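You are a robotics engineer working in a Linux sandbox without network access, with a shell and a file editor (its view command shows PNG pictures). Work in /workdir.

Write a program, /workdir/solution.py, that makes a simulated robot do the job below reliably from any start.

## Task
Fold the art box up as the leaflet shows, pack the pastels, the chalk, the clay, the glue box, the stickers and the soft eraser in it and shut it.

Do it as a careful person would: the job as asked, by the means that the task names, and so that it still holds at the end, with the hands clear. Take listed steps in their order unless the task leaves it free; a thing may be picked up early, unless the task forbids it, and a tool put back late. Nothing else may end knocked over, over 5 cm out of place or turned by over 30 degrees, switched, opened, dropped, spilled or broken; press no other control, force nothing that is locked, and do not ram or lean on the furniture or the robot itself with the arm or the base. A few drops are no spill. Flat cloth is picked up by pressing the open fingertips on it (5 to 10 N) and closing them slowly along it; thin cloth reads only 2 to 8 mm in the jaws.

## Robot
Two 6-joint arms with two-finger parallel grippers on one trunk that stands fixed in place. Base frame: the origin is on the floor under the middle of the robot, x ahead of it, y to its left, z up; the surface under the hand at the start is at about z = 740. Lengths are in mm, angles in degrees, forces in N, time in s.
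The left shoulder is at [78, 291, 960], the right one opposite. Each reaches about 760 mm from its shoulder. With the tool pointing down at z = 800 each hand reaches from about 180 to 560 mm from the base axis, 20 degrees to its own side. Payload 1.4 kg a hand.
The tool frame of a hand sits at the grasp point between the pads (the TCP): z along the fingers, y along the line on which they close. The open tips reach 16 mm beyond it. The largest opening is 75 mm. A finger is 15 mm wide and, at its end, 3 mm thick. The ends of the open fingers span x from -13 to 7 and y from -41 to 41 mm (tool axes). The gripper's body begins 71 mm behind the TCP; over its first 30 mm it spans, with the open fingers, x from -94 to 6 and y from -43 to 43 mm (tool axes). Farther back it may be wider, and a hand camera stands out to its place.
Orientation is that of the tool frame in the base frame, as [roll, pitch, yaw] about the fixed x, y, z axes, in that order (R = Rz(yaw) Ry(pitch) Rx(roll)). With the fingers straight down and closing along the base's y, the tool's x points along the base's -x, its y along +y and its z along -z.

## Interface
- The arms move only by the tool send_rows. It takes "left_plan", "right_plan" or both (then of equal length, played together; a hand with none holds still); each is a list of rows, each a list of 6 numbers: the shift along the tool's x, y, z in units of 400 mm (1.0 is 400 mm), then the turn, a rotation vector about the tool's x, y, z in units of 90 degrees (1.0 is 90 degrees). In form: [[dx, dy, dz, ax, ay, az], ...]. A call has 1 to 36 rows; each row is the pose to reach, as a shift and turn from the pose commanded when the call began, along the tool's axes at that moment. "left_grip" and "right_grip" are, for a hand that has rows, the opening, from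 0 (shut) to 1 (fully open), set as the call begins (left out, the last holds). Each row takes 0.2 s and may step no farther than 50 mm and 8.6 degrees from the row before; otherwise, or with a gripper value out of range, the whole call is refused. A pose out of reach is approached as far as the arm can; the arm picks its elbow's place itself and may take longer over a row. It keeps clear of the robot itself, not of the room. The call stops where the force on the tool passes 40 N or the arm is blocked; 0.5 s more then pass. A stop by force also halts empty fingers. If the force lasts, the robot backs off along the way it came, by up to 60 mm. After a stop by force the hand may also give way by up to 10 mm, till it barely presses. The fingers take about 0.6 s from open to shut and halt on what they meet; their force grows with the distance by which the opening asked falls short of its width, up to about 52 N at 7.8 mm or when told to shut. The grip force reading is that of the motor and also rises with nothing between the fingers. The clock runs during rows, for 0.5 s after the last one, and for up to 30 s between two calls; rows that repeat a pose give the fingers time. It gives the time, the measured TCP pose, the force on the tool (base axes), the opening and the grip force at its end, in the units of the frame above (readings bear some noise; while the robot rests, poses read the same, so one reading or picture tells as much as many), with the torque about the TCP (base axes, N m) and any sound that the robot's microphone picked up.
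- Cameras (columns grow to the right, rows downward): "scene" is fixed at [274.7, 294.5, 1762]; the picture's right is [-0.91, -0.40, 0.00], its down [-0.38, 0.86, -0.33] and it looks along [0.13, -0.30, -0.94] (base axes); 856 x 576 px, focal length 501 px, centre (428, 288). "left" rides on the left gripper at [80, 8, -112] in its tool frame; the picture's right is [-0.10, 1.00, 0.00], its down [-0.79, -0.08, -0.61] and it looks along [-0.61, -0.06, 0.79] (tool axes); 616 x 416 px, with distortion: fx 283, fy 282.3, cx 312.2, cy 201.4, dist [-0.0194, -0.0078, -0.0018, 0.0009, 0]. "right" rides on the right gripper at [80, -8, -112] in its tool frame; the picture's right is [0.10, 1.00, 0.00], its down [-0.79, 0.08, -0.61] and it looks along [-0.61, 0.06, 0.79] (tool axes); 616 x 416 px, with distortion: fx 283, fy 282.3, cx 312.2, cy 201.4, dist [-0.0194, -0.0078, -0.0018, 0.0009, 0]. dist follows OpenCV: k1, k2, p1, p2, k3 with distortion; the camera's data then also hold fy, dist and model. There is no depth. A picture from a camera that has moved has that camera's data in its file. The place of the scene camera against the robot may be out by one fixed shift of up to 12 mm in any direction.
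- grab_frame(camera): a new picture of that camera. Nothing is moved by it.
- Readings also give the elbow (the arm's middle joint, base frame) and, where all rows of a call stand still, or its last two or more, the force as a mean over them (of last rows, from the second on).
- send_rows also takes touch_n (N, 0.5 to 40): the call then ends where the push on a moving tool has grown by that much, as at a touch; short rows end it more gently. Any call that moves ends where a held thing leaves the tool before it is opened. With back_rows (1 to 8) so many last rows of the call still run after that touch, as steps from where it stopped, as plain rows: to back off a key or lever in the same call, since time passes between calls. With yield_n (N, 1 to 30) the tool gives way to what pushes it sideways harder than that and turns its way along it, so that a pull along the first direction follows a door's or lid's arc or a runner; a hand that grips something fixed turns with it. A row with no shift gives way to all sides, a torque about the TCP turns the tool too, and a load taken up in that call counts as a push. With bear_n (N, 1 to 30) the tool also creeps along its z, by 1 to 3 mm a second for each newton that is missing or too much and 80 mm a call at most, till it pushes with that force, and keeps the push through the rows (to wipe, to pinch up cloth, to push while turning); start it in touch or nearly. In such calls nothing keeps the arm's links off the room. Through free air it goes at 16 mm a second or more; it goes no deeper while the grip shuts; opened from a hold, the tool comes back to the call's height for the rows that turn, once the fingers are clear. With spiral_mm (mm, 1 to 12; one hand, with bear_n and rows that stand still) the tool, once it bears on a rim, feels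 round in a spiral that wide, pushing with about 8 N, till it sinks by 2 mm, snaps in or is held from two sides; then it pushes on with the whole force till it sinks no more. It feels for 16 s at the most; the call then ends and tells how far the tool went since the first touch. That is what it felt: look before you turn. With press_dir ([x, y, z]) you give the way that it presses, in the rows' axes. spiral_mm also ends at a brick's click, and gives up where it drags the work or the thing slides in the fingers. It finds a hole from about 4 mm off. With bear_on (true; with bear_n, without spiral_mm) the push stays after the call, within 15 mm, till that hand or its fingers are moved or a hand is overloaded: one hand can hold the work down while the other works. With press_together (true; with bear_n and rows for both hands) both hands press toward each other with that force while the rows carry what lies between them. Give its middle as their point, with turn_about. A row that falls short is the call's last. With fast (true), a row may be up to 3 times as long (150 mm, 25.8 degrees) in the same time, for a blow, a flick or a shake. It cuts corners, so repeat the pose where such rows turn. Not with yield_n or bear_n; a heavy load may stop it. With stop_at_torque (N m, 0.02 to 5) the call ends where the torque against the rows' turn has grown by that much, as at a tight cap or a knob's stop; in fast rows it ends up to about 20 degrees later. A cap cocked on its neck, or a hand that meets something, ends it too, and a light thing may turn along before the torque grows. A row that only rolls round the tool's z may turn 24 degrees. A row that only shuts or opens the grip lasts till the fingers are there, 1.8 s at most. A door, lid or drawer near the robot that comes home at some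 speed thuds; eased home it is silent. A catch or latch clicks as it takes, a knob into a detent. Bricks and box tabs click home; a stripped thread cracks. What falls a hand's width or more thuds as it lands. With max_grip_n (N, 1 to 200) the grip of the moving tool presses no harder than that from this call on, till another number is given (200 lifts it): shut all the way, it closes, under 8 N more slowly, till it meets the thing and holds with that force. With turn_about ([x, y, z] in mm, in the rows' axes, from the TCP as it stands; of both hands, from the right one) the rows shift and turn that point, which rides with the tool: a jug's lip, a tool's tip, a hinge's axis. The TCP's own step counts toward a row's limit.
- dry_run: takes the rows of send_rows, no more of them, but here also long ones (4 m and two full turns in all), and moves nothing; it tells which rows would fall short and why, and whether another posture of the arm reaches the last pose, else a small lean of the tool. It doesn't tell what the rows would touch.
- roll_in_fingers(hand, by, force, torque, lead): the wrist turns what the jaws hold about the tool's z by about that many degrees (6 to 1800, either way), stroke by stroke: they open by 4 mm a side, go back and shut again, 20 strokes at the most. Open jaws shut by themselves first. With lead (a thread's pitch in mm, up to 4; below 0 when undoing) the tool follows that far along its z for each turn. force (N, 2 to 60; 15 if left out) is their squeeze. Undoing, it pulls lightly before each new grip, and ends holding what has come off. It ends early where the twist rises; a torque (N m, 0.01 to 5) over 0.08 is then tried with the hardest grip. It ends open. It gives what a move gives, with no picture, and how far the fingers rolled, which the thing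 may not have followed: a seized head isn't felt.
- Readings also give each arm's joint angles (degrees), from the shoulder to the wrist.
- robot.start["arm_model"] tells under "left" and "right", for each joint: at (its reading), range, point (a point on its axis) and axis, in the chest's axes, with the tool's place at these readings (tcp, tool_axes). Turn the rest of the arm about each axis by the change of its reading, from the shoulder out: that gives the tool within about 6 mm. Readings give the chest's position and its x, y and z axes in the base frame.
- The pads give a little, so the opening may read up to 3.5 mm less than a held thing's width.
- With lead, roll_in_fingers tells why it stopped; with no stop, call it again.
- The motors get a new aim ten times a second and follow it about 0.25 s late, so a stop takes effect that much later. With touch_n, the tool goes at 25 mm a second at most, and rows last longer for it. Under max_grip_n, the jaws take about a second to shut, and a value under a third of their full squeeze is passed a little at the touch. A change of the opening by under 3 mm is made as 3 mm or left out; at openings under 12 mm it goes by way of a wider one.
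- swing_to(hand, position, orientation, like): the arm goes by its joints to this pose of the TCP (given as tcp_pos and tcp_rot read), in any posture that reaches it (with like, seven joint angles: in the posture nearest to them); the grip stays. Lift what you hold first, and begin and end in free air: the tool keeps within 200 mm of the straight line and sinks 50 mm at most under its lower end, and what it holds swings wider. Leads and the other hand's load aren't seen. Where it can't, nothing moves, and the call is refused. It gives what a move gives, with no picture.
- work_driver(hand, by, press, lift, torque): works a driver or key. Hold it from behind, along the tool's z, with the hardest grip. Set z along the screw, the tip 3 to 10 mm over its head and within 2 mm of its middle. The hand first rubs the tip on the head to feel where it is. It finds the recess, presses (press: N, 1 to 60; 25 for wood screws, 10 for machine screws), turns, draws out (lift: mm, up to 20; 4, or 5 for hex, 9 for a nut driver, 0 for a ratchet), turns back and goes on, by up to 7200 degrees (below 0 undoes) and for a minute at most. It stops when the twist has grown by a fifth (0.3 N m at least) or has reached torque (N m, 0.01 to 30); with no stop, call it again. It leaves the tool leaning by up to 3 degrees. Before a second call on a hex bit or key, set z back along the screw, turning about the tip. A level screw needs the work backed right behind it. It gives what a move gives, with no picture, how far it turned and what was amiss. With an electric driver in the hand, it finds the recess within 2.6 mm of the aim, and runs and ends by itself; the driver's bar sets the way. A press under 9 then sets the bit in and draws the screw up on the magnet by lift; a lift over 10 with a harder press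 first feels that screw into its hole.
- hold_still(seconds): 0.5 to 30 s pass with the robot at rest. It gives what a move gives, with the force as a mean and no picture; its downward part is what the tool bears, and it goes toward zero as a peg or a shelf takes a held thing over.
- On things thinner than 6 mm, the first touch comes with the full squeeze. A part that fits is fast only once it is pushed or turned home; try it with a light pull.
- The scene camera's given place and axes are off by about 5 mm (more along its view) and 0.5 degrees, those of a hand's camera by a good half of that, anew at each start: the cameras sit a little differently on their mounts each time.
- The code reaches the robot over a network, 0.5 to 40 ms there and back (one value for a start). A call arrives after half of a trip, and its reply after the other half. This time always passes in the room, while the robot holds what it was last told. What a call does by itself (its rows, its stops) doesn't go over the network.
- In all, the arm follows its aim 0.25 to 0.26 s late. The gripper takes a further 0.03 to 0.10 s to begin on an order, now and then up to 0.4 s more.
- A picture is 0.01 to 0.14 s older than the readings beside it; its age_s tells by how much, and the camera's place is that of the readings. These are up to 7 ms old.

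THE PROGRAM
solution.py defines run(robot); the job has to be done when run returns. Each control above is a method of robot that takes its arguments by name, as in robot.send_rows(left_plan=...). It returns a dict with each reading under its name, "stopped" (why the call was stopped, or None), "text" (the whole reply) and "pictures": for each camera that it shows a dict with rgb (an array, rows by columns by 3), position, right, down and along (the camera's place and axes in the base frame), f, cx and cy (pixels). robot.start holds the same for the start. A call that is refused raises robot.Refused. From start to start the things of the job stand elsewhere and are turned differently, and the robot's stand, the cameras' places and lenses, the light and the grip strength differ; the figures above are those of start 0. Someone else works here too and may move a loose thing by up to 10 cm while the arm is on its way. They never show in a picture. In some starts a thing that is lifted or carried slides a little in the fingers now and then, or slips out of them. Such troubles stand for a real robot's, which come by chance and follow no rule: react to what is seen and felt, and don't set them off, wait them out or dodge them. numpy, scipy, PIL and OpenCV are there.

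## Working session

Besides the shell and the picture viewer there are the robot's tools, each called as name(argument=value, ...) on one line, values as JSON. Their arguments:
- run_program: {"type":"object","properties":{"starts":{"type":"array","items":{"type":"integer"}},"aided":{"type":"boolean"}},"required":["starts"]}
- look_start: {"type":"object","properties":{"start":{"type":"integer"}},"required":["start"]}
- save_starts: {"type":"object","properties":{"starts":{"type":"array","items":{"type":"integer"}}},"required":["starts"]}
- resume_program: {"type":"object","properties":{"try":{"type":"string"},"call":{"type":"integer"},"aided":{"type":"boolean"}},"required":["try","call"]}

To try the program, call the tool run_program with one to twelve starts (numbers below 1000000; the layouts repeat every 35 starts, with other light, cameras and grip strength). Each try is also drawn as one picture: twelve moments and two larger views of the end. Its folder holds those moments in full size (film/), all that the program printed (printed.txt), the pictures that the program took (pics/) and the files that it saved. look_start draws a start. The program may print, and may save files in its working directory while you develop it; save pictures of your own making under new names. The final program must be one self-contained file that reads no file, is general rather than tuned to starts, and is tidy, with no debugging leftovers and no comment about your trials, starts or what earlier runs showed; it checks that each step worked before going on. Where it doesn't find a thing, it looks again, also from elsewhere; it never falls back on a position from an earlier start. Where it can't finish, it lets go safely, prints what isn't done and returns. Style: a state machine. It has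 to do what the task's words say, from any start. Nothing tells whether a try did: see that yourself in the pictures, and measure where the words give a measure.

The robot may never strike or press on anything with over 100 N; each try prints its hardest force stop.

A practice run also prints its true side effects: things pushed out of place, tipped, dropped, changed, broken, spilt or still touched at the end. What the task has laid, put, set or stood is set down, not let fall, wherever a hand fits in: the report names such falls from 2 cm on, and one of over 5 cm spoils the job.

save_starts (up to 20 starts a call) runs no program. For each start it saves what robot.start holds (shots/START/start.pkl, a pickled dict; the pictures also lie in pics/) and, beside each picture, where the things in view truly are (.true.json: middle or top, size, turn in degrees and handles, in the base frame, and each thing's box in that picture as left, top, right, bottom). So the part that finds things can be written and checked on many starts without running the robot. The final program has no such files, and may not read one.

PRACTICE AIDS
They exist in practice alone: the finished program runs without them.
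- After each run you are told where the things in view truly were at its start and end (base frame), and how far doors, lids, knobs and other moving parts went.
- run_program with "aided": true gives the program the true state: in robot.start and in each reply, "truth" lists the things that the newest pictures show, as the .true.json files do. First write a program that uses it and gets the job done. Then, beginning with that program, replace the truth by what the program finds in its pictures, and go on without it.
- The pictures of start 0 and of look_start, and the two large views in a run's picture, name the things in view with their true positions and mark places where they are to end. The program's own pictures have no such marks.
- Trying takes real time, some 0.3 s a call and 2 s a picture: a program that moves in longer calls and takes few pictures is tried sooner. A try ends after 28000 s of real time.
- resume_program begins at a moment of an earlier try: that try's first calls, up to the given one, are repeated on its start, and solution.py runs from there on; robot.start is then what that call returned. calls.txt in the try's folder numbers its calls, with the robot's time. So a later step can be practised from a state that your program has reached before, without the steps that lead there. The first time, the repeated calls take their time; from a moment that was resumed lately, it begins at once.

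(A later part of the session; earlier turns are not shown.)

```bash
cd /workdir; cat src/e_track.py src/e_where.py
```

```text
# ---------------------------------------------------------------- fitting the box to pictures

NAMES = list(PANELS)


def lineage(name):
    """A panel and those that it hangs on."""
    return [name] + (lineage(PANELS[name].parent) if PANELS[name].parent else [])


def rim_points():
    """Points round each panel: its number, their place and outward way, and the panel whose crease they lie on."""
    flat, rows = Box(np.eye(4)), []
    for number, (name, panel) in enumerate(PANELS.items()):
        for a, b in zip(panel.outline, np.roll(panel.outline, -1, 0)):
            length = np.linalg.norm(b - a)
            count, outward = int(length / 5.5), unit(b - a)[::-1] * [1, -1]
            for part in (np.arange(count) + 0.5) / max(count, 1):
                place = a + (b - a) * (2 + part * (length - 4)) / length
                beyond, crease = app(flat[name], [*place + 0.5 * outward, 0]), 0
                for other, neighbour in PANELS.items():
                    joined = neighbour.parent == name or panel.parent == other
                    if joined and outside(neighbour.outline, app(inv(flat[other]), beyond)) < 0:
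                        crease = max(number, NAMES.index(other))
                if name != 'inner' or outward[0] < 0.9 or not 36 < abs(place[1]) < 78:  # the tabs are left out
                    rows.append((number, *place, 0, *outward, 0, crease))
    rows = np.array(rows)
    return rows[:, 0].astype(int), rows[:, 1:4], rows[:, 4:7], rows[:, 7].astype(int)


def half_planes(outline):
    outward = unit(np.roll(outline, -1, 0) - outline)[:, ::-1] * [1, -1]
    return np.resize(np.c_[outward, (outward * outline).sum(1)], (6, 3))


RIM_PANEL, RIM_PLACE, RIM_OUTWARD, RIM_CREASE = rim_points()
HALF_PLANES = np.array([half_planes(panel.outline) for panel in PANELS.values()])
CARRIES = {name: np.array([name in lineage(other) for other in NAMES]) for name in NAMES}
Edges = namedtuple('Edges', 'panel points pixels normals')


def rim_of(box, beyond=0):
    """The rim points of all panels, moved outward by beyond."""
    frames = np.array([box[name] for name in NAMES])[RIM_PANEL]
    return np.einsum('nij,nj->ni', frames[:, :3, :3], RIM_PLACE + beyond * RIM_OUTWARD) + frames[:, :3, 3]


def visible_edges(box, view, panels=CARRIES['floor']):
    """The points on the rims of these panels that the picture should show as edges."""
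    frames, eye = np.array([box[name] for name in NAMES]), view.pose[:3, 3]
    folded = np.array([True] + [abs(box.angles[name]) > 25 for name in NAMES[1:]])
    eyes = np.einsum('kij,ki->kj', frames[:, :3, :3], eye - frames[:, :3, 3])
    chosen = folded[RIM_CREASE] & panels[RIM_PANEL]
    panel = RIM_PANEL[chosen]
    R, face = frames[panel, :3, :3], np.sign(eyes[panel, 2:]) * [0, 0, CARD / 2]
    points = np.einsum('nij,nj->ni', R, RIM_PLACE[chosen] + face) + frames[panel, :3, 3]
    outward = np.einsum('nij,nj->ni', R, RIM_OUTWARD[chosen])
    pixels = view.project(points)
    along = view.project(points + np.cross(outward, R[:, :, 2])) - pixels
    normals = unit(along[:, ::-1] * [1, -1] + 1e-9)
    normals *= np.sign((normals * (view.project(points + outward) - pixels)).sum(1, keepdims=True))
    seen = sample(view.free, np.r_[pixels, [[-9, -9]]][None])[0, :-1] > 0.5
    seen &= np.abs(eyes[panel, 2]) > 0.08 * np.linalg.norm(points - eye, axis=1)
    panel, points, pixels, normals = panel[seen], points[seen], pixels[seen], normals[seen]
    local = (points - frames[:, None, :3, 3]) @ frames[:, :3, :3]
    behind = local[..., 2] * np.sign(eyes[:, 2:]) < -0.5
    part = np.where(behind, local[..., 2], 0) / np.where(behind, local[..., 2] - eyes[:, 2:], 1)
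    crossing = local[..., :2] + part[..., None] * (eyes[:, None, :2] - local[..., :2])
    covered = (crossing @ np.swapaxes(HALF_PLANES[..., :2], 1, 2) - HALF_PLANES[:, None, :, 2]).max(-1) < 1.5
    seen = ~(behind & covered).any(0)
    return Edges(panel[seen], points[seen], pixels[seen], normals[seen])


def support(box, views, panels=CARRIES['floor'], radius=2):
    """How many points of these panels' rims lie on edges in the pictures, and how many should."""
    found = count = 0
    for view in views:
        edges = visible_edges(box, view, panels)
        if len(edges.panel):
            strength = view.steps_across(edges.pixels, edges.normals, radius).max(1)
            found, count = found + (strength ** 2 / (strength ** 2 + 0.06 ** 2)).sum(), count + len(strength)
    return found, count


def match(view, edges, radius, outline=False):
    """How far along its normal each point is from the likeliest edge, and how sure that edge is."""
    strength = view.steps_across(edges.pixels, edges.normals, radius, outline)
    before, here, after = strength[:, :-2], strength[:, 1:-1], strength[:, 2:]
    sure = here ** 2 / (here ** 2 + 0.08 ** 2) * (here >= before) * (here > after)
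    best = np.argmax(sure * np.exp(-0.7 * (np.arange(-radius, radius + 1) / radius) ** 2), 1)
    before, here, after, sure = (a[np.arange(len(best)), best] for a in (before, here, after, sure))
    return best - radius + 0.5 * (before - after) / np.minimum(before - 2 * here + after, -1e-6) * (sure > 0), sure


def rates(view, edges, T):
    """How fast each point moves along its normal as it is shifted along and turned about the axes of T."""
    shifts = np.stack([((view.project(edges.points + 0.1 * axis) - edges.pixels) * edges.normals).sum(1) / 0.1
                       for axis in T[:3, :3].T], 1)
    return np.c_[shifts, np.radians(np.cross(app(inv(T), edges.points), shifts))]


Fit = namedtuple('Fit', 'box spread information')


def refine(box, views, spread, radii, wobble=None, panels=CARRIES['floor'], outline=False):
    """Moves the box, its creases and the views till the edges agree.

    spread gives how far off the floor (six values) and each crease may be, and the fit tells what is left of that.
    """
    creases = [name for name in spread if name != 'floor']
    first = 6 + len(creases)
    sigmas = np.r_[spread.get('floor', np.full(6, 1e-3)), [spread[name] for name in creases],
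                   np.ravel([view.camera.wobble if wobble is None else wobble for view in views])]
    prior, moved, information = np.diag(1 / sigmas ** 2), np.zeros(len(sigmas)), 0
    for radius in radii:
        slopes, errors, weights = [np.zeros((0, len(sigmas)))], [[]], [[]]
        for k, view in enumerate(views):
            edges = visible_edges(box, view, panels)
            if len(edges.panel):
                slope = np.zeros((len(edges.panel), len(sigmas)))
                slope[:, :6] = rates(view, edges, box.floor)
                for j, name in enumerate(creases):
                    slope[:, 6 + j] = -rates(view, edges, box[name])[:, 4] * CARRIES[name][edges.panel]
                slope[:, first + 6 * k:first + 6 * k + 6] = -rates(view, edges, view.pose)
                error, sure = match(view, edges, radius, outline)
                slopes, errors, weights = slopes + [slope], errors + [error], weights + [sure]
        slope, error, weight = np.vstack(slopes), np.concatenate(errors), np.concatenate(weights)
        step = np.zeros(len(sigmas))
        for scale in np.geomspace(radius, max(radius / 5, 0.7), 6):
            trust = weight / (1 + ((error - slope @ step) / scale) ** 2) ** 1.5 / (2 + scale ** 2)
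            information = slope.T @ (slope * trust[:, None])
            step = np.linalg.solve(information + prior, slope.T @ (trust * error) - prior @ moved)
        moved += step
        box = box.but(box.floor @ twist(step[:6]), **{name: box.angles[name] + step[6 + j] for j, name in enumerate(creases)})
        for view, shift in zip(views, step[first:].reshape(-1, 6)):
            view.pose = view.pose @ twist(shift)
    left = np.sqrt(np.diag(np.linalg.inv(information + prior)))
    return Fit(box, {'floor': left[:6], **dict(zip(creases, left[6:]))}, information)


def seek(box, views, crease, low, high):
    """The box with a crease at the angle between low and high that the pictures bear out best."""
    def score(angle):
        found, count = support(box.but(**{crease: angle}), views, CARRIES[crease], radius=4)
        return found - 0.55 * count - 0.1 * abs(angle - box.angles[crease])

    return box.but(**{crease: max(np.arange(low, high + 1, 2 if crease in ('back', 'lid') else 4.0), key=score)})


ON_TABLE, IN_HAND = np.array([5, 5, 0.3, 0.2, 0.2, 2]), np.array([4, 4, 3, 3, 1.5, 2])


def track(box, views, ranges, doubt):
    """Fits the box to new pictures. The creases in ranges may be anywhere in them, and the floor is off by doubt."""
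    known = ~np.any([CARRIES[name] for name in ranges] + [np.zeros(len(NAMES), bool)], 0)
    box = refine(box, views, {'floor': doubt}, (14, 10, 7, 5, 3), panels=known).box
    for name in ranges:
        box = seek(box, views, name, *ranges[name])
    spread = {name: 6 if name in ranges else 1.5 for name in NAMES[1:] if name in ranges or box.angles[name]}
    return refine(box, views, {'floor': doubt / 2, **spread}, (6, 4, 3, 2))


def swivel(box, view, most):
    """The turn of a view's camera that best puts card within the flat blank's outline and wood beyond it, and its score."""
    inner, outer = rim_of(box, -10), rim_of(box, 10)
    rim = np.flatnonzero(box.room(outer, 0) > 4)[::2]
    angles = np.array(list(itertools.product(np.linspace(-most, most, 13), repeat=3)))
    turns = Rotation.from_rotvec(angles, degrees=True).as_matrix()
    evidence = cv2.GaussianBlur((view.lit_card - view.wood) * view.free, (0, 0), 2)
    inner, outer = (sample(evidence, view.project(app(view.pose, app(inv(view.pose), points[rim]) @ turns)))
                    for points in (inner, outer))
    scores = (np.minimum(inner, -outer) + np.minimum(inner, 0)).sum(1) - 3 * ((angles / most) ** 2).sum(1)
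    return pose(R=turns[scores.argmax()]), scores.max()


HAND_MOUNT_DOUBT, SCENE_MOUNT_DOUBT = np.repeat([2, 0.3], 3), np.repeat([8, 0.5], 3)
ARM_DOUBT = np.array([0.7, 0.6, 0.6, 3.5, 2.5, 3, 2, 3.5, 2, 0.3, 0.4])


def calibrate(box, views, doubt):
    """Fits the arms' errors, the cameras' mounts and the flat blank's place to pictures of the blank.

    doubt is how many degrees off the views may be.
    """
    sightings = []
    for view in views:
        view.pose = view.expected()
        view.pose = view.pose @ swivel(box, view, doubt)[0]
        fit = refine(box, [view], {}, (20, 14, 9, 6, 4, 2, 2), np.repeat([20, 3], 3), outline=True)
        found, count = support(box, [view], radius=1)
        if found > max(25, 0.65 * count):
            spread = np.linalg.inv(fit.information[6:, 6:] + 1e-4 * np.eye(6)) + np.diag(view.camera.wobble ** 2) / 2
            sightings.append((view, inv(box.floor) @ view.pose, np.linalg.cholesky(np.linalg.inv(spread)).T))
    cameras = list(dict.fromkeys(view.camera for view in views))
    sigmas = np.ravel([np.r_[HAND_MOUNT_DOUBT if camera.arm else SCENE_MOUNT_DOUBT, ARM_DOUBT] for camera in cameras])

    def unpack(x):
        return {camera: (row[:6], camera.arm and Kinematics(camera.arm.side, row[6:]))
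                for camera, row in zip(cameras, x[3:].reshape(len(cameras), -1))}

    def misses(x):
        floor, values = on_table(*x[:3]), unpack(x)
        rows = [root @ untwist(inv(floor @ seen) @ view.expected(*values[view.camera])) for view, seen, root in sightings]
        return np.concatenate([row / (1 + row @ row / 30) ** 0.35 for row in rows] + [x[3:] / sigmas, (x[:3] - start[:3]) / 50])

    start = np.r_[box.floor[:2, 3], yaw_of(box.floor),
                  np.ravel([np.r_[camera.mount, camera.arm.kin.errors if camera.arm else 0 * ARM_DOUBT] for camera in cameras])]
    x = optimize.least_squares(misses, start, max_nfev=12).x
    for camera, (camera.mount, kin) in unpack(x).items():
        if camera.arm:
            camera.arm.kin = kin
    for view in views:
        view.pose = view.expected()
    return box.but(on_table(*x[:3])), [view for view, _, _ in sightings]


# ---------------------------------------------------------------- finding things on the table

CELL = 4
GRID = np.stack(np.meshgrid(np.arange(40, 900, CELL), np.arange(-820, 820, CELL), indexing='ij'), -1).astype(float)
Thing = namedtuple('Thing', 'size hue')
THINGS = {
    'pastels': Thing((92, 54, 17), (0.08, 0.8)),
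    'glue box': Thing((72, 40, 20), (-0.85, 0.29)),
    'stickers': Thing((50, 50, 20), (-0.03, -0.74)),
    'chalk': Thing((85, 36, 21), (-0.62, 0.7)),
    'clay': Thing((75, 30, 18), (0.36, -0.36)),
    'soft eraser': Thing((60, 26, 16), (0.3, 0.45)),
}


class Block(namedtuple('Block', 'pose size')):
    """A solid with square corners."""

    def room(self, centres, radii):
        beyond = np.abs(app(inv(self.pose), centres)) - np.asarray(self.size) / 2
        return np.linalg.norm(np.maximum(beyond, 0), axis=-1) + np.minimum(beyond.max(-1), 0) - radii

    def aligned(self, other):
        """The same solid, with its frame turned to lie as nearly as it can like that of another."""
        turn = yaw_of(other.pose) - yaw_of(self.pose)
        return Block(self.pose @ pose(R=Rz(turn - wrap(turn, 90 if self.size[0] == self.size[1] else 180))), self.size)

    def corners(self):
        return app(self.pose, np.array(list(itertools.product((-0.5, 0.5), repeat=3))) * self.size)


def from_above(views, images, height=0):
    """For each cell of the table: the images' mean value there, and how many of the views see it."""
    total = seen = 0
    for view, image in zip(views, images):
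        points = np.dstack([GRID, np.full(GRID.shape[:2], TABLE + height)])
        pixels, steep = view.project(points), np.clip(-4 * unit(points - view.pose[:3, 3])[..., 2] - 0.6, 0, 1)
        total, seen = total + steep * sample(image * view.free, pixels), seen + steep * sample(view.free, pixels)
    return (total / (seen + 0.3)).astype(np.float32), seen


def footprint(box, margin=0):
    """The cells that lie under the box or within margin of it."""
    cells = np.zeros(GRID.shape[:2], np.uint8)
    for name in NAMES:
        corners = (box.corners(name)[:, :2] - GRID[0, 0]) / CELL
        cv2.fillConvexPoly(cells, np.round(corners[:, ::-1]).astype(np.int32), 1)
    return ndimage.distance_transform_edt(1 - cells) * CELL <= margin


def blank_guesses(views):
    """The places that look like card of the flat blank's shape amid wood, the likeliest first."""
    middle, half, boxes = np.array(GRID.shape[:2]) // 2, 100, []
    shape = Box(on_table(*GRID[tuple(middle)], 0))
    inner, outer = (footprint(shape, margin)[tuple(slice(k - half, k + half + 1) for k in middle)] for margin in (0, 30))
    kernel = (inner / inner.sum() - (outer ^ inner) / (outer ^ inner).sum()).astype(np.float32)
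    for names in (['scene'], ['left'], ['right'], ['scene', 'left', 'right']):
        some = [view for view in views if view.camera.name in names]
        evidence, guesses = from_above(some, [view.lit_card - view.wood for view in some])[0], []
        for yaw in range(-180, 180, 4):
            turned = cv2.warpAffine(kernel, cv2.getRotationMatrix2D((half, half), yaw, 1), kernel.shape)
            score = cv2.filter2D(evidence, -1, turned, borderType=cv2.BORDER_CONSTANT) * (GRID[..., 0] < 650)
            guesses.append((score.max(), *GRID.reshape(-1, 2)[score.argmax()], yaw))
        best = max(guesses)
        reverse = max(guess for guess in guesses if abs(wrap(guess[3] - best[3])) > 120)
        boxes += [Box(on_table(*guess[1:])) for guess in (best, reverse)]
    return sorted(boxes, key=lambda box: -sum(max(swivel(box, view, 10)[1], 0) for view in views))


def find_blank(views):
    """The flat blank, with the cameras calibrated on it; None if the pictures do not bear out any guess."""
    for box in blank_guesses(views)[:4]:
        for view in views:
            view.camera.mount = np.zeros(6)
            if view.camera.arm:
                view.camera.arm.kin = Kinematics(view.camera.arm.side, 0 * ARM_DOUBT)
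        for doubt in (10, 6, 3):
            box, sighted = calibrate(box, views, doubt)
        if len(sighted) > 0.6 * len(views):
            return box
    return None


class Table:
    """The table's front edge, the walls round the table and what stands on it."""
    LEAN = 0.3  # how far the leaflet leans back for each mm of its height

    def __init__(self, views, blank, things):
        wood, seen = from_above(views, [view.wood for view in views])
        known = footprint(blank, 12)
        for block in things:
            known |= block.room(np.dstack([GRID, np.full(known.shape, block.pose[2, 3])]), 0) < 25
        votes = np.where(known, 0, (wood - 0.55) * np.minimum(seen, 2))
        self.pose = self.front_edge(votes, blank)
        x, y = np.moveaxis(app(inv(self.pose), np.dstack([GRID, 0 * seen]))[..., :2], -1, 0)
        bare = ndimage.binary_opening((wood * seen > 0.6) | (wood > 0.5) | known, np.ones((3, 3))) & (x > 0)
        parts = ndimage.label(bare)[0]
        bare = parts == np.bincount(parts[parts > 0]).argmax()
        self.walls = []
        for across, normal in ((x, (1, 0, 0)), (y, (0, 1, 0)), (-y, (0, -1, 0))):
            end = np.percentile(across[bare], 99.9)
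            beyond = (across > end + 10) & (across < end + 40) & (x > 0) & (seen > 0.5)
            if beyond.sum() > 100:
                self.walls.append((self.pose[:3, :3] @ normal, end + self.pose[:3, 3] @ self.pose[:3, :3] @ normal))
        clutter = ndimage.binary_opening(~bare & (x > 60) & (seen > 0.5), np.ones((9, 9)))
        self.clearance = (ndimage.distance_transform_edt(~clutter) * CELL).astype(np.float32)
        self.bare = bare

    @staticmethod
    def front_edge(votes, blank):
        """The frame on the line that best parts wood from what lies before it, with x into the table."""
        near = (np.linalg.norm(GRID - blank.floor[:2, 3], axis=-1) < 520) & (votes != 0)
        best = -np.inf, None
        for yaw in np.arange(-70, 70, 0.5):
            depth = (GRID[near] - blank.floor[:2, 3]) @ [cos(yaw), sin(yaw)]
            sums = np.histogram(depth, np.arange(-400, 1, 2), weights=votes[near])[0]
            score = sums[::-1].cumsum()[::-1] - sums.cumsum()
            if score.max() > best[0]:
                best = score.max(), pose([*blank.floor[:2, 3], TABLE], Rz(yaw)) @ pose([2 * score.argmax() - 399, 0, 0])
        return best[1]

    def depth(self, points):
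        """How far behind the front edge each point lies."""
        return (points[..., :2] - self.pose[:2, 3]) @ self.pose[:2, 0]

    def room(self, centres, radii):
        cells = np.clip(np.round((centres[..., :2] - GRID[0, 0]) / CELL).astype(int), 0, np.array(GRID.shape[:2]) - 1)
        room = self.clearance[cells[..., 0], cells[..., 1]] + self.LEAN * np.clip(centres[..., 2] - radii - TABLE, 0, 100)
        for normal, end in self.walls:
            room = np.minimum(room, end - centres @ normal)
        return room - radii


COMPASS = np.stack([cos(np.arange(0, 360, 15)), sin(np.arange(0, 360, 15))])


def coloured(view, name):
    """1 for the pixels that have a thing's own colour, full or washed out."""
    hue = np.float32(THINGS[name].hue)
    reach = min(0.55 * np.linalg.norm(hue), 0.55 * np.linalg.norm(hue - CARD_HUE) + 0.05, 0.4)
    return (view.like(hue, reach) + view.like(0.65 * hue, 0.45 * reach) > 0).astype(np.float32) * view.free


def silhouette(view, mask, point, length):
    """How far the patches of colour round a point reach in each direction, and where they are not cut off."""
    scale = view.focal[0] / np.linalg.norm(point - view.pose[:3, 3])
    size = int(6 * scale) // 2 * 2 + 3
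    patches = cv2.morphologyEx(cv2.morphologyEx(mask, cv2.MORPH_CLOSE, np.ones((size, size))), cv2.MORPH_OPEN, np.ones((3, 3)))
    _, labels, stats, middles = cv2.connectedComponentsWithStats(patches.astype(np.uint8))
    areas = stats[:, 4] / scale ** 2
    near = (np.linalg.norm(middles - view.project(point), axis=1) < (length / 2 + 10) * scale) & (areas > 60) & (areas < 9000)
    if areas[near].sum() < 500:
        return None
    pixels = np.argwhere(near[labels])[:, ::-1]
    reaches = pixels @ COMPASS
    cut = cv2.erode(view.free, np.ones((7, 7)))[pixels[:, 1], pixels[:, 0]] < 0.5
    whole = reaches[cut].max(0, initial=-np.inf) < reaches.max(0) - 10 * scale
    return view, reaches.max(0), whole, scale


def fit_thing(size, views, masks, point):
    """How badly a thing of this size fits the patches of colour round a point, and the thing as it fits best."""
    shapes = [silhouette(view, mask, point + [0, 0, size[2] / 2], size[0]) for view, mask in zip(views, masks)]
    shapes = [shape for shape in shapes if shape and shape[2].sum() > 6]
    best = np.inf, None
    if max((whole.sum() for _, _, whole, _ in shapes), default=0) < 15:
        return best

    def lying(x, size):
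        return Block(pose([*x[:2], point[2] + size[2] / 2], Rz(x[2])), size)

    def misses(x, size):
        corners = lying(x, size).corners()
        gaps = [((view.project(corners) @ COMPASS).max(0) - reach, whole, scale) for view, reach, whole, scale in shapes]
        return np.concatenate([gap[whole] / (0.5 + scale) for gap, whole, scale in gaps])

    for order, doubt in (((0, 1, 2), 1), ((0, 2, 1), 2), ((1, 2, 0), 2)):
        faces = tuple(size[k] for k in order)
        yaw = min(range(0, 180, 15), key=lambda yaw: np.abs(misses([*point[:2], yaw], faces)).sum())
        fit = optimize.least_squares(misses, [*point[:2], yaw], loss='cauchy', f_scale=2, args=(faces,), max_nfev=25)
        miss = doubt * np.minimum(np.abs(fit.fun), 6).mean()
        if miss < best[0]:
            best = miss, lying(fit.x, faces)
    return best


def find_thing(name, views, where=True, level=0):
    """A thing that lies at a level over the table, in one of the cells where; None if it is not seen clearly."""
    size, masks = THINGS[name].size, [coloured(view, name) for view in views]
    share = from_above(views, masks, level + size[2] / 2)[0]
    score = (cv2.GaussianBlur(share, (0, 0), 12 / CELL) - cv2.GaussianBlur(share, (0, 0), 45 / CELL)
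             - 3 * cv2.dilate(np.maximum(cv2.blur(share, (30, 30)) - 0.45, 0), np.ones((41, 41)))) * where
    peaks = sorted(np.argwhere((score > 0.12) & (score == cv2.dilate(score, np.ones((21, 21))))).tolist(), key=lambda k: -score[tuple(k)])
    fits = [fit_thing(size, views, masks, np.r_[GRID[tuple(k)], TABLE + level]) for k in peaks[:4]]
    miss, block = min(fits, key=lambda fit: fit[0], default=(np.inf, None))
    return block if miss < 3.2 else None
```

```bash
cd /workdir; cat src/f_body.py src/i_survey.py
```

```text
# ---------------------------------------------------------------- moving the arms

class Trouble(Exception):
    """A step cannot be done as things stand."""


class FellShort(Trouble):
    """The robot could not follow a row."""


class Step(namedtuple('Step', 'pose force point', defaults=((0, 0, 0), TIP))):
    """A pose of the tool, and the force with which a point of the tool is to push there."""

    def moved(self, T):
        return Step(T @ self.pose, T[:3, :3] @ np.asarray(self.force, float), self.point)


def steps(path, T=np.eye(4)):
    """A pose, a step or a list of them as a list of steps, moved by T."""
    path = path if isinstance(path, list) else [path]
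    return [(step if isinstance(step, Step) else Step(step)).moved(T) for step in path]


class Arm:
    """An arm's readings, and its kinematics both as read (plain) and as calibrated (kin)."""

    def __init__(self, side, mirror=1):
        self.side, self.mirror = side, mirror
        self.plain, self.kin = Kinematics(side), Kinematics(side, 0 * ARM_DOUBT)
        self.name = side if mirror == 1 else {'left': 'right', 'right': 'left'}[side]
        self.camera = Camera(self.name, self)
        self.command = self.goal = None
        self.adrift = True  # whether the commanded pose is known only roughly
        self.load = None  # what it carries

    def read(self, reply):
        self.q = np.array(reply[self.name + '_joint angles'], float)[JOINTS]
        turn = Rotation.from_euler('xyz', reply[self.name + '_tcp_rot'], degrees=True).as_matrix()
        self.reported = self.reflect(pose(reply[self.name + '_tcp_pos'], turn))
        self.force = np.multiply(reply[self.name + '_wrist_force'], [1, self.mirror, 1])
        self.opening = reply[self.name + '_grip_width']
        if self.command is None:
            self.command = self.goal = self.reported

    def reflect(self, T):
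        """Turns a pose as the robot has it into the one that the program has, or back."""
        return T * np.outer([1, self.mirror, 1, 1], [1, self.mirror, 1, 1])

    @property
    def pose(self):
        """Where the tool really is."""
        return self.kin.forward(self.q) @ inv(self.plain.forward(self.q)) @ self.reported

    def solve(self, poses):
        return self.kin.inverse(poses)

    def command_for(self, step):
        """The pose to command: beyond the step's by as much as the soft joints give under its force."""
        q, slack = self.solve(step.pose)
        if slack < -2:
            raise Trouble(f'a pose is out of reach of the {self.name} arm')
        T, points, axes = self.kin.chain(q)
        torques = np.cross(axes, (app(T, step.point) - points) / 1000) @ np.asarray(step.force, float)
        return self.plain.forward(q + np.degrees(torques / STIFFNESS) + torques * FLEX)


class Body:
    """Both arms, and what they have to keep clear of.

    With mirror = -1 the program sees the robot and the room with left and right swapped.
    """

    def __init__(self, robot):
        self.robot, self.reply = robot, robot.start
        self.reset(1)

    def reset(self, mirror):
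        self.left, self.right, self.scene = Arm('left', mirror), Arm('right', mirror), Camera('scene')
        self.mirror, self.box, self.blocks, self.heard = mirror, None, {}, ''
        self.note(self.reply)

    def note(self, reply):
        self.reply = {name: value for name, value in reply.items() if name != 'pictures'}
        for arm in (self.left, self.right):
            arm.read(reply)
        self.heard += ' '.join(line for line in reply.get('text', '').split('\n') if line.startswith('heard'))
        return reply

    def other(self, arm):
        return self.right if arm is self.left else self.left

    def see(self, camera):
        balls = [arm.kin.balls(arm.q, arm.opening) for arm in (self.left, self.right)]
        picture = self.robot.grab_frame(camera=camera.name)['pictures'][camera.name]
        return View(camera, picture if self.mirror == 1 else reflected(picture), [np.concatenate(part) for part in zip(*balls)])

    def anchor(self, arm):
        """Commands a pose outright, so that rows count from a known one. The hand must be in free air."""
        T = arm.reflect(arm.command)
        turn = Rotation.from_matrix(T[:3, :3]).as_euler('xyz', degrees=True)
        self.note(self.robot.swing_to(hand=arm.name, position=T[:3, 3].tolist(), orientation=turn.tolist()))
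        arm.adrift = False

    def room(self, arm, q, opening, box=None, other=None, touching=(), skip=()):
        """The least room round the arm in each posture.

        The fingers may meet the panels in touching, and with the floor the table; what is in skip does not count at all.
        """
        centres, radii = arm.kin.balls(q, opening)
        hand = slice(FINGER_BALLS, len(radii) - 12)
        own = np.linalg.norm(centres[..., hand, None, :] - centres[..., None, -3:, :], axis=-1) - radii[hand, None] - radii[-3:] - 5
        centres, radii = centres[..., :-1, :], radii[:-1]
        if arm.load is not None:
            T = arm.kin.forward(q) @ arm.load.pose
            length, width, height = arm.load.size
            spots = np.array([(x * (length - height) / 2, y * (width - height) / 2, 0)
                              for x in (-1, -0.33, 0.33, 1) for y in (-1, 1)])
            held = spots @ np.swapaxes(T[..., :3, :3], -1, -2) + T[..., None, :3, 3]
            centres, radii = np.concatenate([centres, held], -2), np.r_[radii, np.full(len(spots), height * 0.6)]
        room = Block(pose(TRUNK.mean(0)), TRUNK[1] - TRUNK[0]).room(centres, radii + 5)
        if 'partner' not in skip:
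            partner = self.other(arm)
            others, other_radii = partner.kin.balls(partner.q if other is None else other, partner.opening)
            squares = (centres ** 2).sum(-1)[..., None] + (others ** 2).sum(-1) - 2 * centres @ others.T
            room = np.minimum(room, (np.sqrt(np.maximum(squares, 0)) - other_radii).min(-1) - radii - 8)
        for name, block in self.blocks.items():
            if name not in skip:
                room = np.minimum(room, block.room(centres, radii))
        if (box or self.box) is not None:
            room = np.minimum(room, (box or self.box).room(centres, radii, skip, touching))
        height = (centres[..., 2] - radii - TABLE)[..., FINGER_BALLS * ('floor' in touching):]
        return np.min([room.min(-1), height.min(-1), own.min((-1, -2))], 0)

    def margin(self, arm, poses, opening, box=None, other=None, touching=PANELS, skip=()):
        """For each pose the least of the joints' slack and the room round the arm; below 0 it will not do."""
        q, margin = arm.solve(np.asarray(poses))
        reached = margin > 0
        if reached.any():
            room = self.room(arm, q[reached], np.broadcast_to(opening, margin.shape)[reached], box, other, touching, skip)
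            margin[reached] = np.minimum(margin[reached], room)
        return margin

    def route(self, arm, goal, opening, skip=0):
        """Postures that lead to the goal through free air, and by how much they keep clear; skip rules out the likeliest."""
        first = arm.plain.inverse(arm.command)[0]
        last, slack = arm.solve(goal)
        if slack < -2:
            raise Trouble(f'a pose is out of reach of the {arm.name} arm')
        levers = np.array([8, 8, 6, 4, 3.5, 2.5])  # about how many mm the hand moves for a degree of each joint
        ends = self.room(arm, np.array([first, last]), opening)
        random, count = np.random.default_rng(skip), 160
        spread = np.linspace(0.2, 1, count)[:, None]

        def raised(q, level):
            heights, backs = random.uniform(0, [130, 80], (count, 2)).T * spread.T ** 0.5
            heights[:5], backs[:5] = level, 0
            T = arm.kin.forward(q)
            lifted, slack = arm.solve(np.array([up(T @ pose([0, 0, -back]), height) for height, back in zip(heights, backs)]))
            return np.where(slack[:, None] > 0, lifted, q)

        starts, stops = raised(first, np.arange(5) * 40), raised(last, np.arange(5) * 40)
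        middles = (starts + stops) / 2
        middles[5:] += (spread * random.normal([-4, -5, 0, 0, 0, 0], [18, 14, 18, 20, 20, 20], (count, 6)))[5:]
        routes = np.stack(np.broadcast_arrays(first, starts, np.clip(middles, *(LIMITS + [3, -3]).T), stops, last), 1)
        costs = np.linalg.norm(np.diff(routes, axis=1) * levers, axis=-1).sum(1)
        costs += 4 * (arm.load is not None) * arm.kin.forward(routes)[..., 2, 3].max(1)
        best = None
        for stops in routes[np.argsort(costs)[skip:]]:
            way = np.vstack([np.linspace(a, b, int(np.linalg.norm((a - b) * levers) / 25) + 2)[1:]
                             for a, b in zip(stops, stops[1:]) if np.abs(a - b).max() > 0.01] or [last])
            wanted = np.minimum(ends[0] + 0.1 * np.linalg.norm((way - first) * levers, axis=1),
                                ends[1] + 0.1 * np.linalg.norm((way - last) * levers, axis=1))
            spare = (self.room(arm, way, opening) - np.minimum(wanted - 3, 20)).min()
            if best is None or spare > best[1]:
                best = way, spare
            if spare >= 0:
                break
        return best

    def travel(self, arm, goal, opening=None):
        """Goes to a pose through free air."""
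        for skip in (0, 10, 30):
            way, spare = self.route(arm, goal, max(arm.opening, opening or 0), skip)
            if spare < -22:
                raise Trouble(f'there is no free way for the {arm.name} arm')
            arm.goal, commands = goal, list(arm.plain.forward(way[(len(way) - 1) % 2::2]))
            try:
                self.play({arm: commands}, {} if opening is None else {arm: opening}, 49 if arm.load is None else 26, 8.4)
            except FellShort:
                continue
            if arm.adrift or (gap(arm.command, arm.reported) > [20, 8]).any():
                self.anchor(arm)
            return
        raise Trouble(f'the {arm.name} arm does not get where it should')

    def go(self, paths, openings=(), **options):
        """Moves one arm or both along straight lines through their steps."""
        paths = {arm: steps(path) for arm, path in paths.items()}
        commands = {arm: [arm.command_for(step) for step in path] for arm, path in paths.items()}
        for arm, path in paths.items():
            arm.goal = path[-1].pose
        self.play(commands, dict(openings), **options)

    def grip(self, arm, opening, wait=3, **options):
        self.play({arm: [arm.command]}, {arm: opening}, wait=wait, **options)

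    def play(self, commands, openings, stride=25, turn=8, wait=0, **options):
        """Sends the commanded poses as rows; wait rows more repeat the last."""
        rows = {arm: [arm.command] for arm in commands}
        for k in range(max(map(len, commands.values()))):
            legs = {arm: (rows[arm][-1], path[min(k, len(path) - 1)]) for arm, path in commands.items()}
            count = max(1, math.ceil(max((gap(*leg) / [stride, turn]).max() for leg in legs.values())))
            for arm, leg in legs.items():
                rows[arm] += [blend(*leg, (i + 1) / count) for i in range(count)]
        rows = {arm: path + path[-1:] * wait for arm, path in rows.items()}
        for begin in range(0, len(rows[next(iter(rows))]) - 1, 36):
            call = dict(options)
            for arm, path in rows.items():
                shifts = [arm.reflect(inv(path[begin]) @ row) for row in path[begin + 1:begin + 37]]
                call[arm.name + '_plan'] = [np.r_[T[:3, 3] / 400, logr(T[:3, :3]) / (np.pi / 2)].tolist() for T in shifts]
                if arm in openings:
                    call[arm.name + '_grip'] = float(np.clip(openings[arm] / 75, 0, 1))
            reply = self.note(self.robot.send_rows(**call))
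            failed = reply['stopped'] or 'out of reach' in reply['text']
            for arm, path in rows.items():
                arm.command, arm.adrift = (arm.reported, True) if failed else (path[:begin + 37][-1], arm.adrift)
            if failed:
                raise Trouble(f"an arm was {reply['stopped']}") if reply['stopped'] else FellShort('a move fell short')


# ---------------------------------------------------------------- looking round

# where the left hand stands to look round (x, y, heading, pitch); the right one stands opposite, but not as far out
STATIONS = ((330, 230, -55, 5), (350, 300, -5, 15), (340, 310, 40, 5), (260, 470, 15, 0), (320, 310, -10, -15))
MORE_STATIONS = ((430, 330, 25, 10), (440, 200, -20, 5), (280, 320, 70, -10), (400, 330, -40, -10))


class Lookout(Body):
    """Finds the box, the things and the table, and keeps track of them."""
    table = None

    def rest(self, arm):
        """Takes an arm out of the way, to its own side."""
        if gap(arm.goal, REST[arm.side]).max() > 1:
            self.travel(arm, REST[arm.side])

    def look_round(self, stations):
        """Pictures of the whole table, from both hands and from the scene camera."""
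        views = []
        for x, y, heading, pitch in stations:
            for arm in (self.left, self.right):
                out, turn = (y, heading) if arm.name == 'left' or y < 400 else (330, 0)
                station = pose([x, -out * arm.kin.sign, 965], hand_down(-turn * arm.kin.sign, pitch))
                if self.margin(arm, [station], 75)[0] > 0:
                    self.travel(arm, station, 75)
            views += [self.see(self.left.camera), self.see(self.right.camera)]
            views += [self.see(self.scene)] if abs(heading) > 5 else []
        return views

    def look_at_blank(self, arm, count=5):
        """Pictures of the blank's corners from postures that differ as much as they can."""
        random = np.random.default_rng(0)
        corners = [app(self.box.floor, [x, y, 0]) for x in (-110, 110) for y in (-120, 120)]
        poses = np.array([tip_at(corners[k % 4], hand_down(*random.uniform([-100, -30, -30], [100, 30, 30])),
                                 (-20, 0, random.uniform(130, 220))) for k in range(600)])
        poses = poses[self.margin(arm, poses, 75, touching=()) > 20]
        postures, chosen = arm.solve(poses)[0], []
        spacing = np.linalg.norm(postures - postures.mean(0), axis=1)
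        for _ in range(min(count, len(poses))):
            chosen.append(spacing.argmax())
            spacing = np.linalg.norm(postures[:, None] - postures[chosen], axis=-1).min(1)
        views = []
        while chosen:
            chosen.sort(key=lambda k: -np.linalg.norm(postures[k] - arm.q))
            self.travel(arm, poses[chosen.pop()])
            views.append(self.see(arm.camera))
        self.rest(arm)
        return views

    def look(self, doubt=ON_TABLE, earlier=(), **ranges):
        """Brings the box up to date from all three cameras, and gives the share of its edges that were seen."""
        if doubt is not IN_HAND:
            self.box = self.box.but(on_table(*self.box.floor[:2, 3], yaw_of(self.box.floor)))
        self.views = [self.see(camera) for camera in (self.scene, self.left.camera, self.right.camera)] + list(earlier)
        self.box = track(self.box, self.views, ranges, doubt).box
        found, count = support(self.box, self.views)
        return found / max(count, 1)

    def vantage(self, arm, ranges, shun):
        """A pose, unlike those in shun, from which the hand's camera sees these panels wherever they are in their ranges."""
        states = [self.box] + [self.box.but(**{name: ends[k] for name, ends in ranges.items()}) for k in (0, 1)]
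        middle = np.mean([box.corners(name).mean(0) for box in states for name in ranges], 0)
        random = np.random.default_rng(len(shun))
        poses = np.array([tip_at(middle, hand_down(*random.uniform([-130, -25, -25], [130, 30, 25])),
                                 random.uniform([-20, -40, 90], [30, 40, 210])) for _ in range(300)])
        poses = poses[self.margin(arm, poses, 75, touching=()) > 15][:60]
        partner, view = self.other(arm), copy.copy(arm.camera.latest)
        centres, radii = partner.kin.balls(partner.q, partner.opening)

        def worth(T):
            view.pose, shares = T @ arm.camera.seat, []
            for box in states:
                edges = visible_edges(box, view, np.isin(NAMES, list(ranges)))
                rays, balls = edges.points - view.pose[:3, 3], centres - view.pose[:3, 3]
                along = np.clip(rays @ balls.T / (rays ** 2).sum(1, keepdims=True), 0, 1)
                clear = (np.linalg.norm(along[..., None] * rays[:, None] - balls, axis=-1) > radii + 12).all(1)
                shares += [np.sqrt((clear & (edges.panel == NAMES.index(name))).sum() / (RIM_PANEL == NAMES.index(name)).sum())
                           for name in ranges]
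            alike = sum(np.exp(-np.linalg.norm(view.pose[:3, 3] - other.pose[:3, 3]) / 80) for other in shun)
            return np.mean(shares) + min(shares) - alike - gap(T, arm.pose) @ [0.0005, 0.002]

        return max(poses, key=worth, default=arm.pose)

    def inspect(self, arm, doubt=ON_TABLE, **ranges):
        """Measures some creases with the help of a free hand, from one place after another till they are seen well."""
        earlier, expected = [], self.box.angles
        for _ in range(3):
            self.box = self.box.but(**expected)
            self.travel(arm, self.vantage(arm, ranges, earlier), 75)
            self.look(doubt, earlier, **ranges)
            earlier.append(arm.camera.latest)
            evidence = [support(self.box, self.views, np.isin(NAMES, name)) for name in ranges]
            self.log('  evidence', np.round(evidence).tolist())
            if all(found > max(0.5 * count, 8) for found, count in evidence):
                return

    def find_again(self, name, views, level=0):
        """Brings a thing up to date: from these pictures if it is near where it was, else by looking all round."""
        near = np.linalg.norm(GRID - self.blocks[name].pose[:2, 3], axis=-1) < 150 if name in self.blocks else False
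        block = find_thing(name, views, near, level)
        for stations in (STATIONS, MORE_STATIONS):
            if block is None:
                views = views + self.look_round(stations)
                block = find_thing(name, views)
        if block is None:
            raise Trouble(f'the {name} is not to be seen')
        self.blocks[name] = block

    def survey(self):
        for arm in (self.left, self.right):
            self.anchor(arm)
        views = self.look_round(STATIONS)
        self.record(views)
        blank = find_blank(views)
        if blank is None:
            views += self.look_round(MORE_STATIONS)
            blank = find_blank(views)
        if blank is None:
            raise Trouble('the flat box is not to be seen')
        if blank.floor[1, 1] < 0 and self.mirror == 1:
            self.reset(-1)
            return 'survey'
        self.box, self.blocks['table'] = blank, Table(views, blank, [])
        views += self.look_at_blank(self.right) + self.look_at_blank(self.left)
        self.box = calibrate(blank, views, 2)[0]
        self.record(views)
        for stations in ((), MORE_STATIONS):
            if any(name not in self.blocks for name in THINGS):
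                views += self.look_round(stations)
                found = {name: find_thing(name, views, ~footprint(self.box)) for name in THINGS}
                self.blocks.update({name: block for name, block in found.items() if block})
        self.table = self.blocks['table'] = Table(views, self.box, [self.blocks[name] for name in THINGS if name in self.blocks])
        self.record(views)
        return 'plan_work'
```

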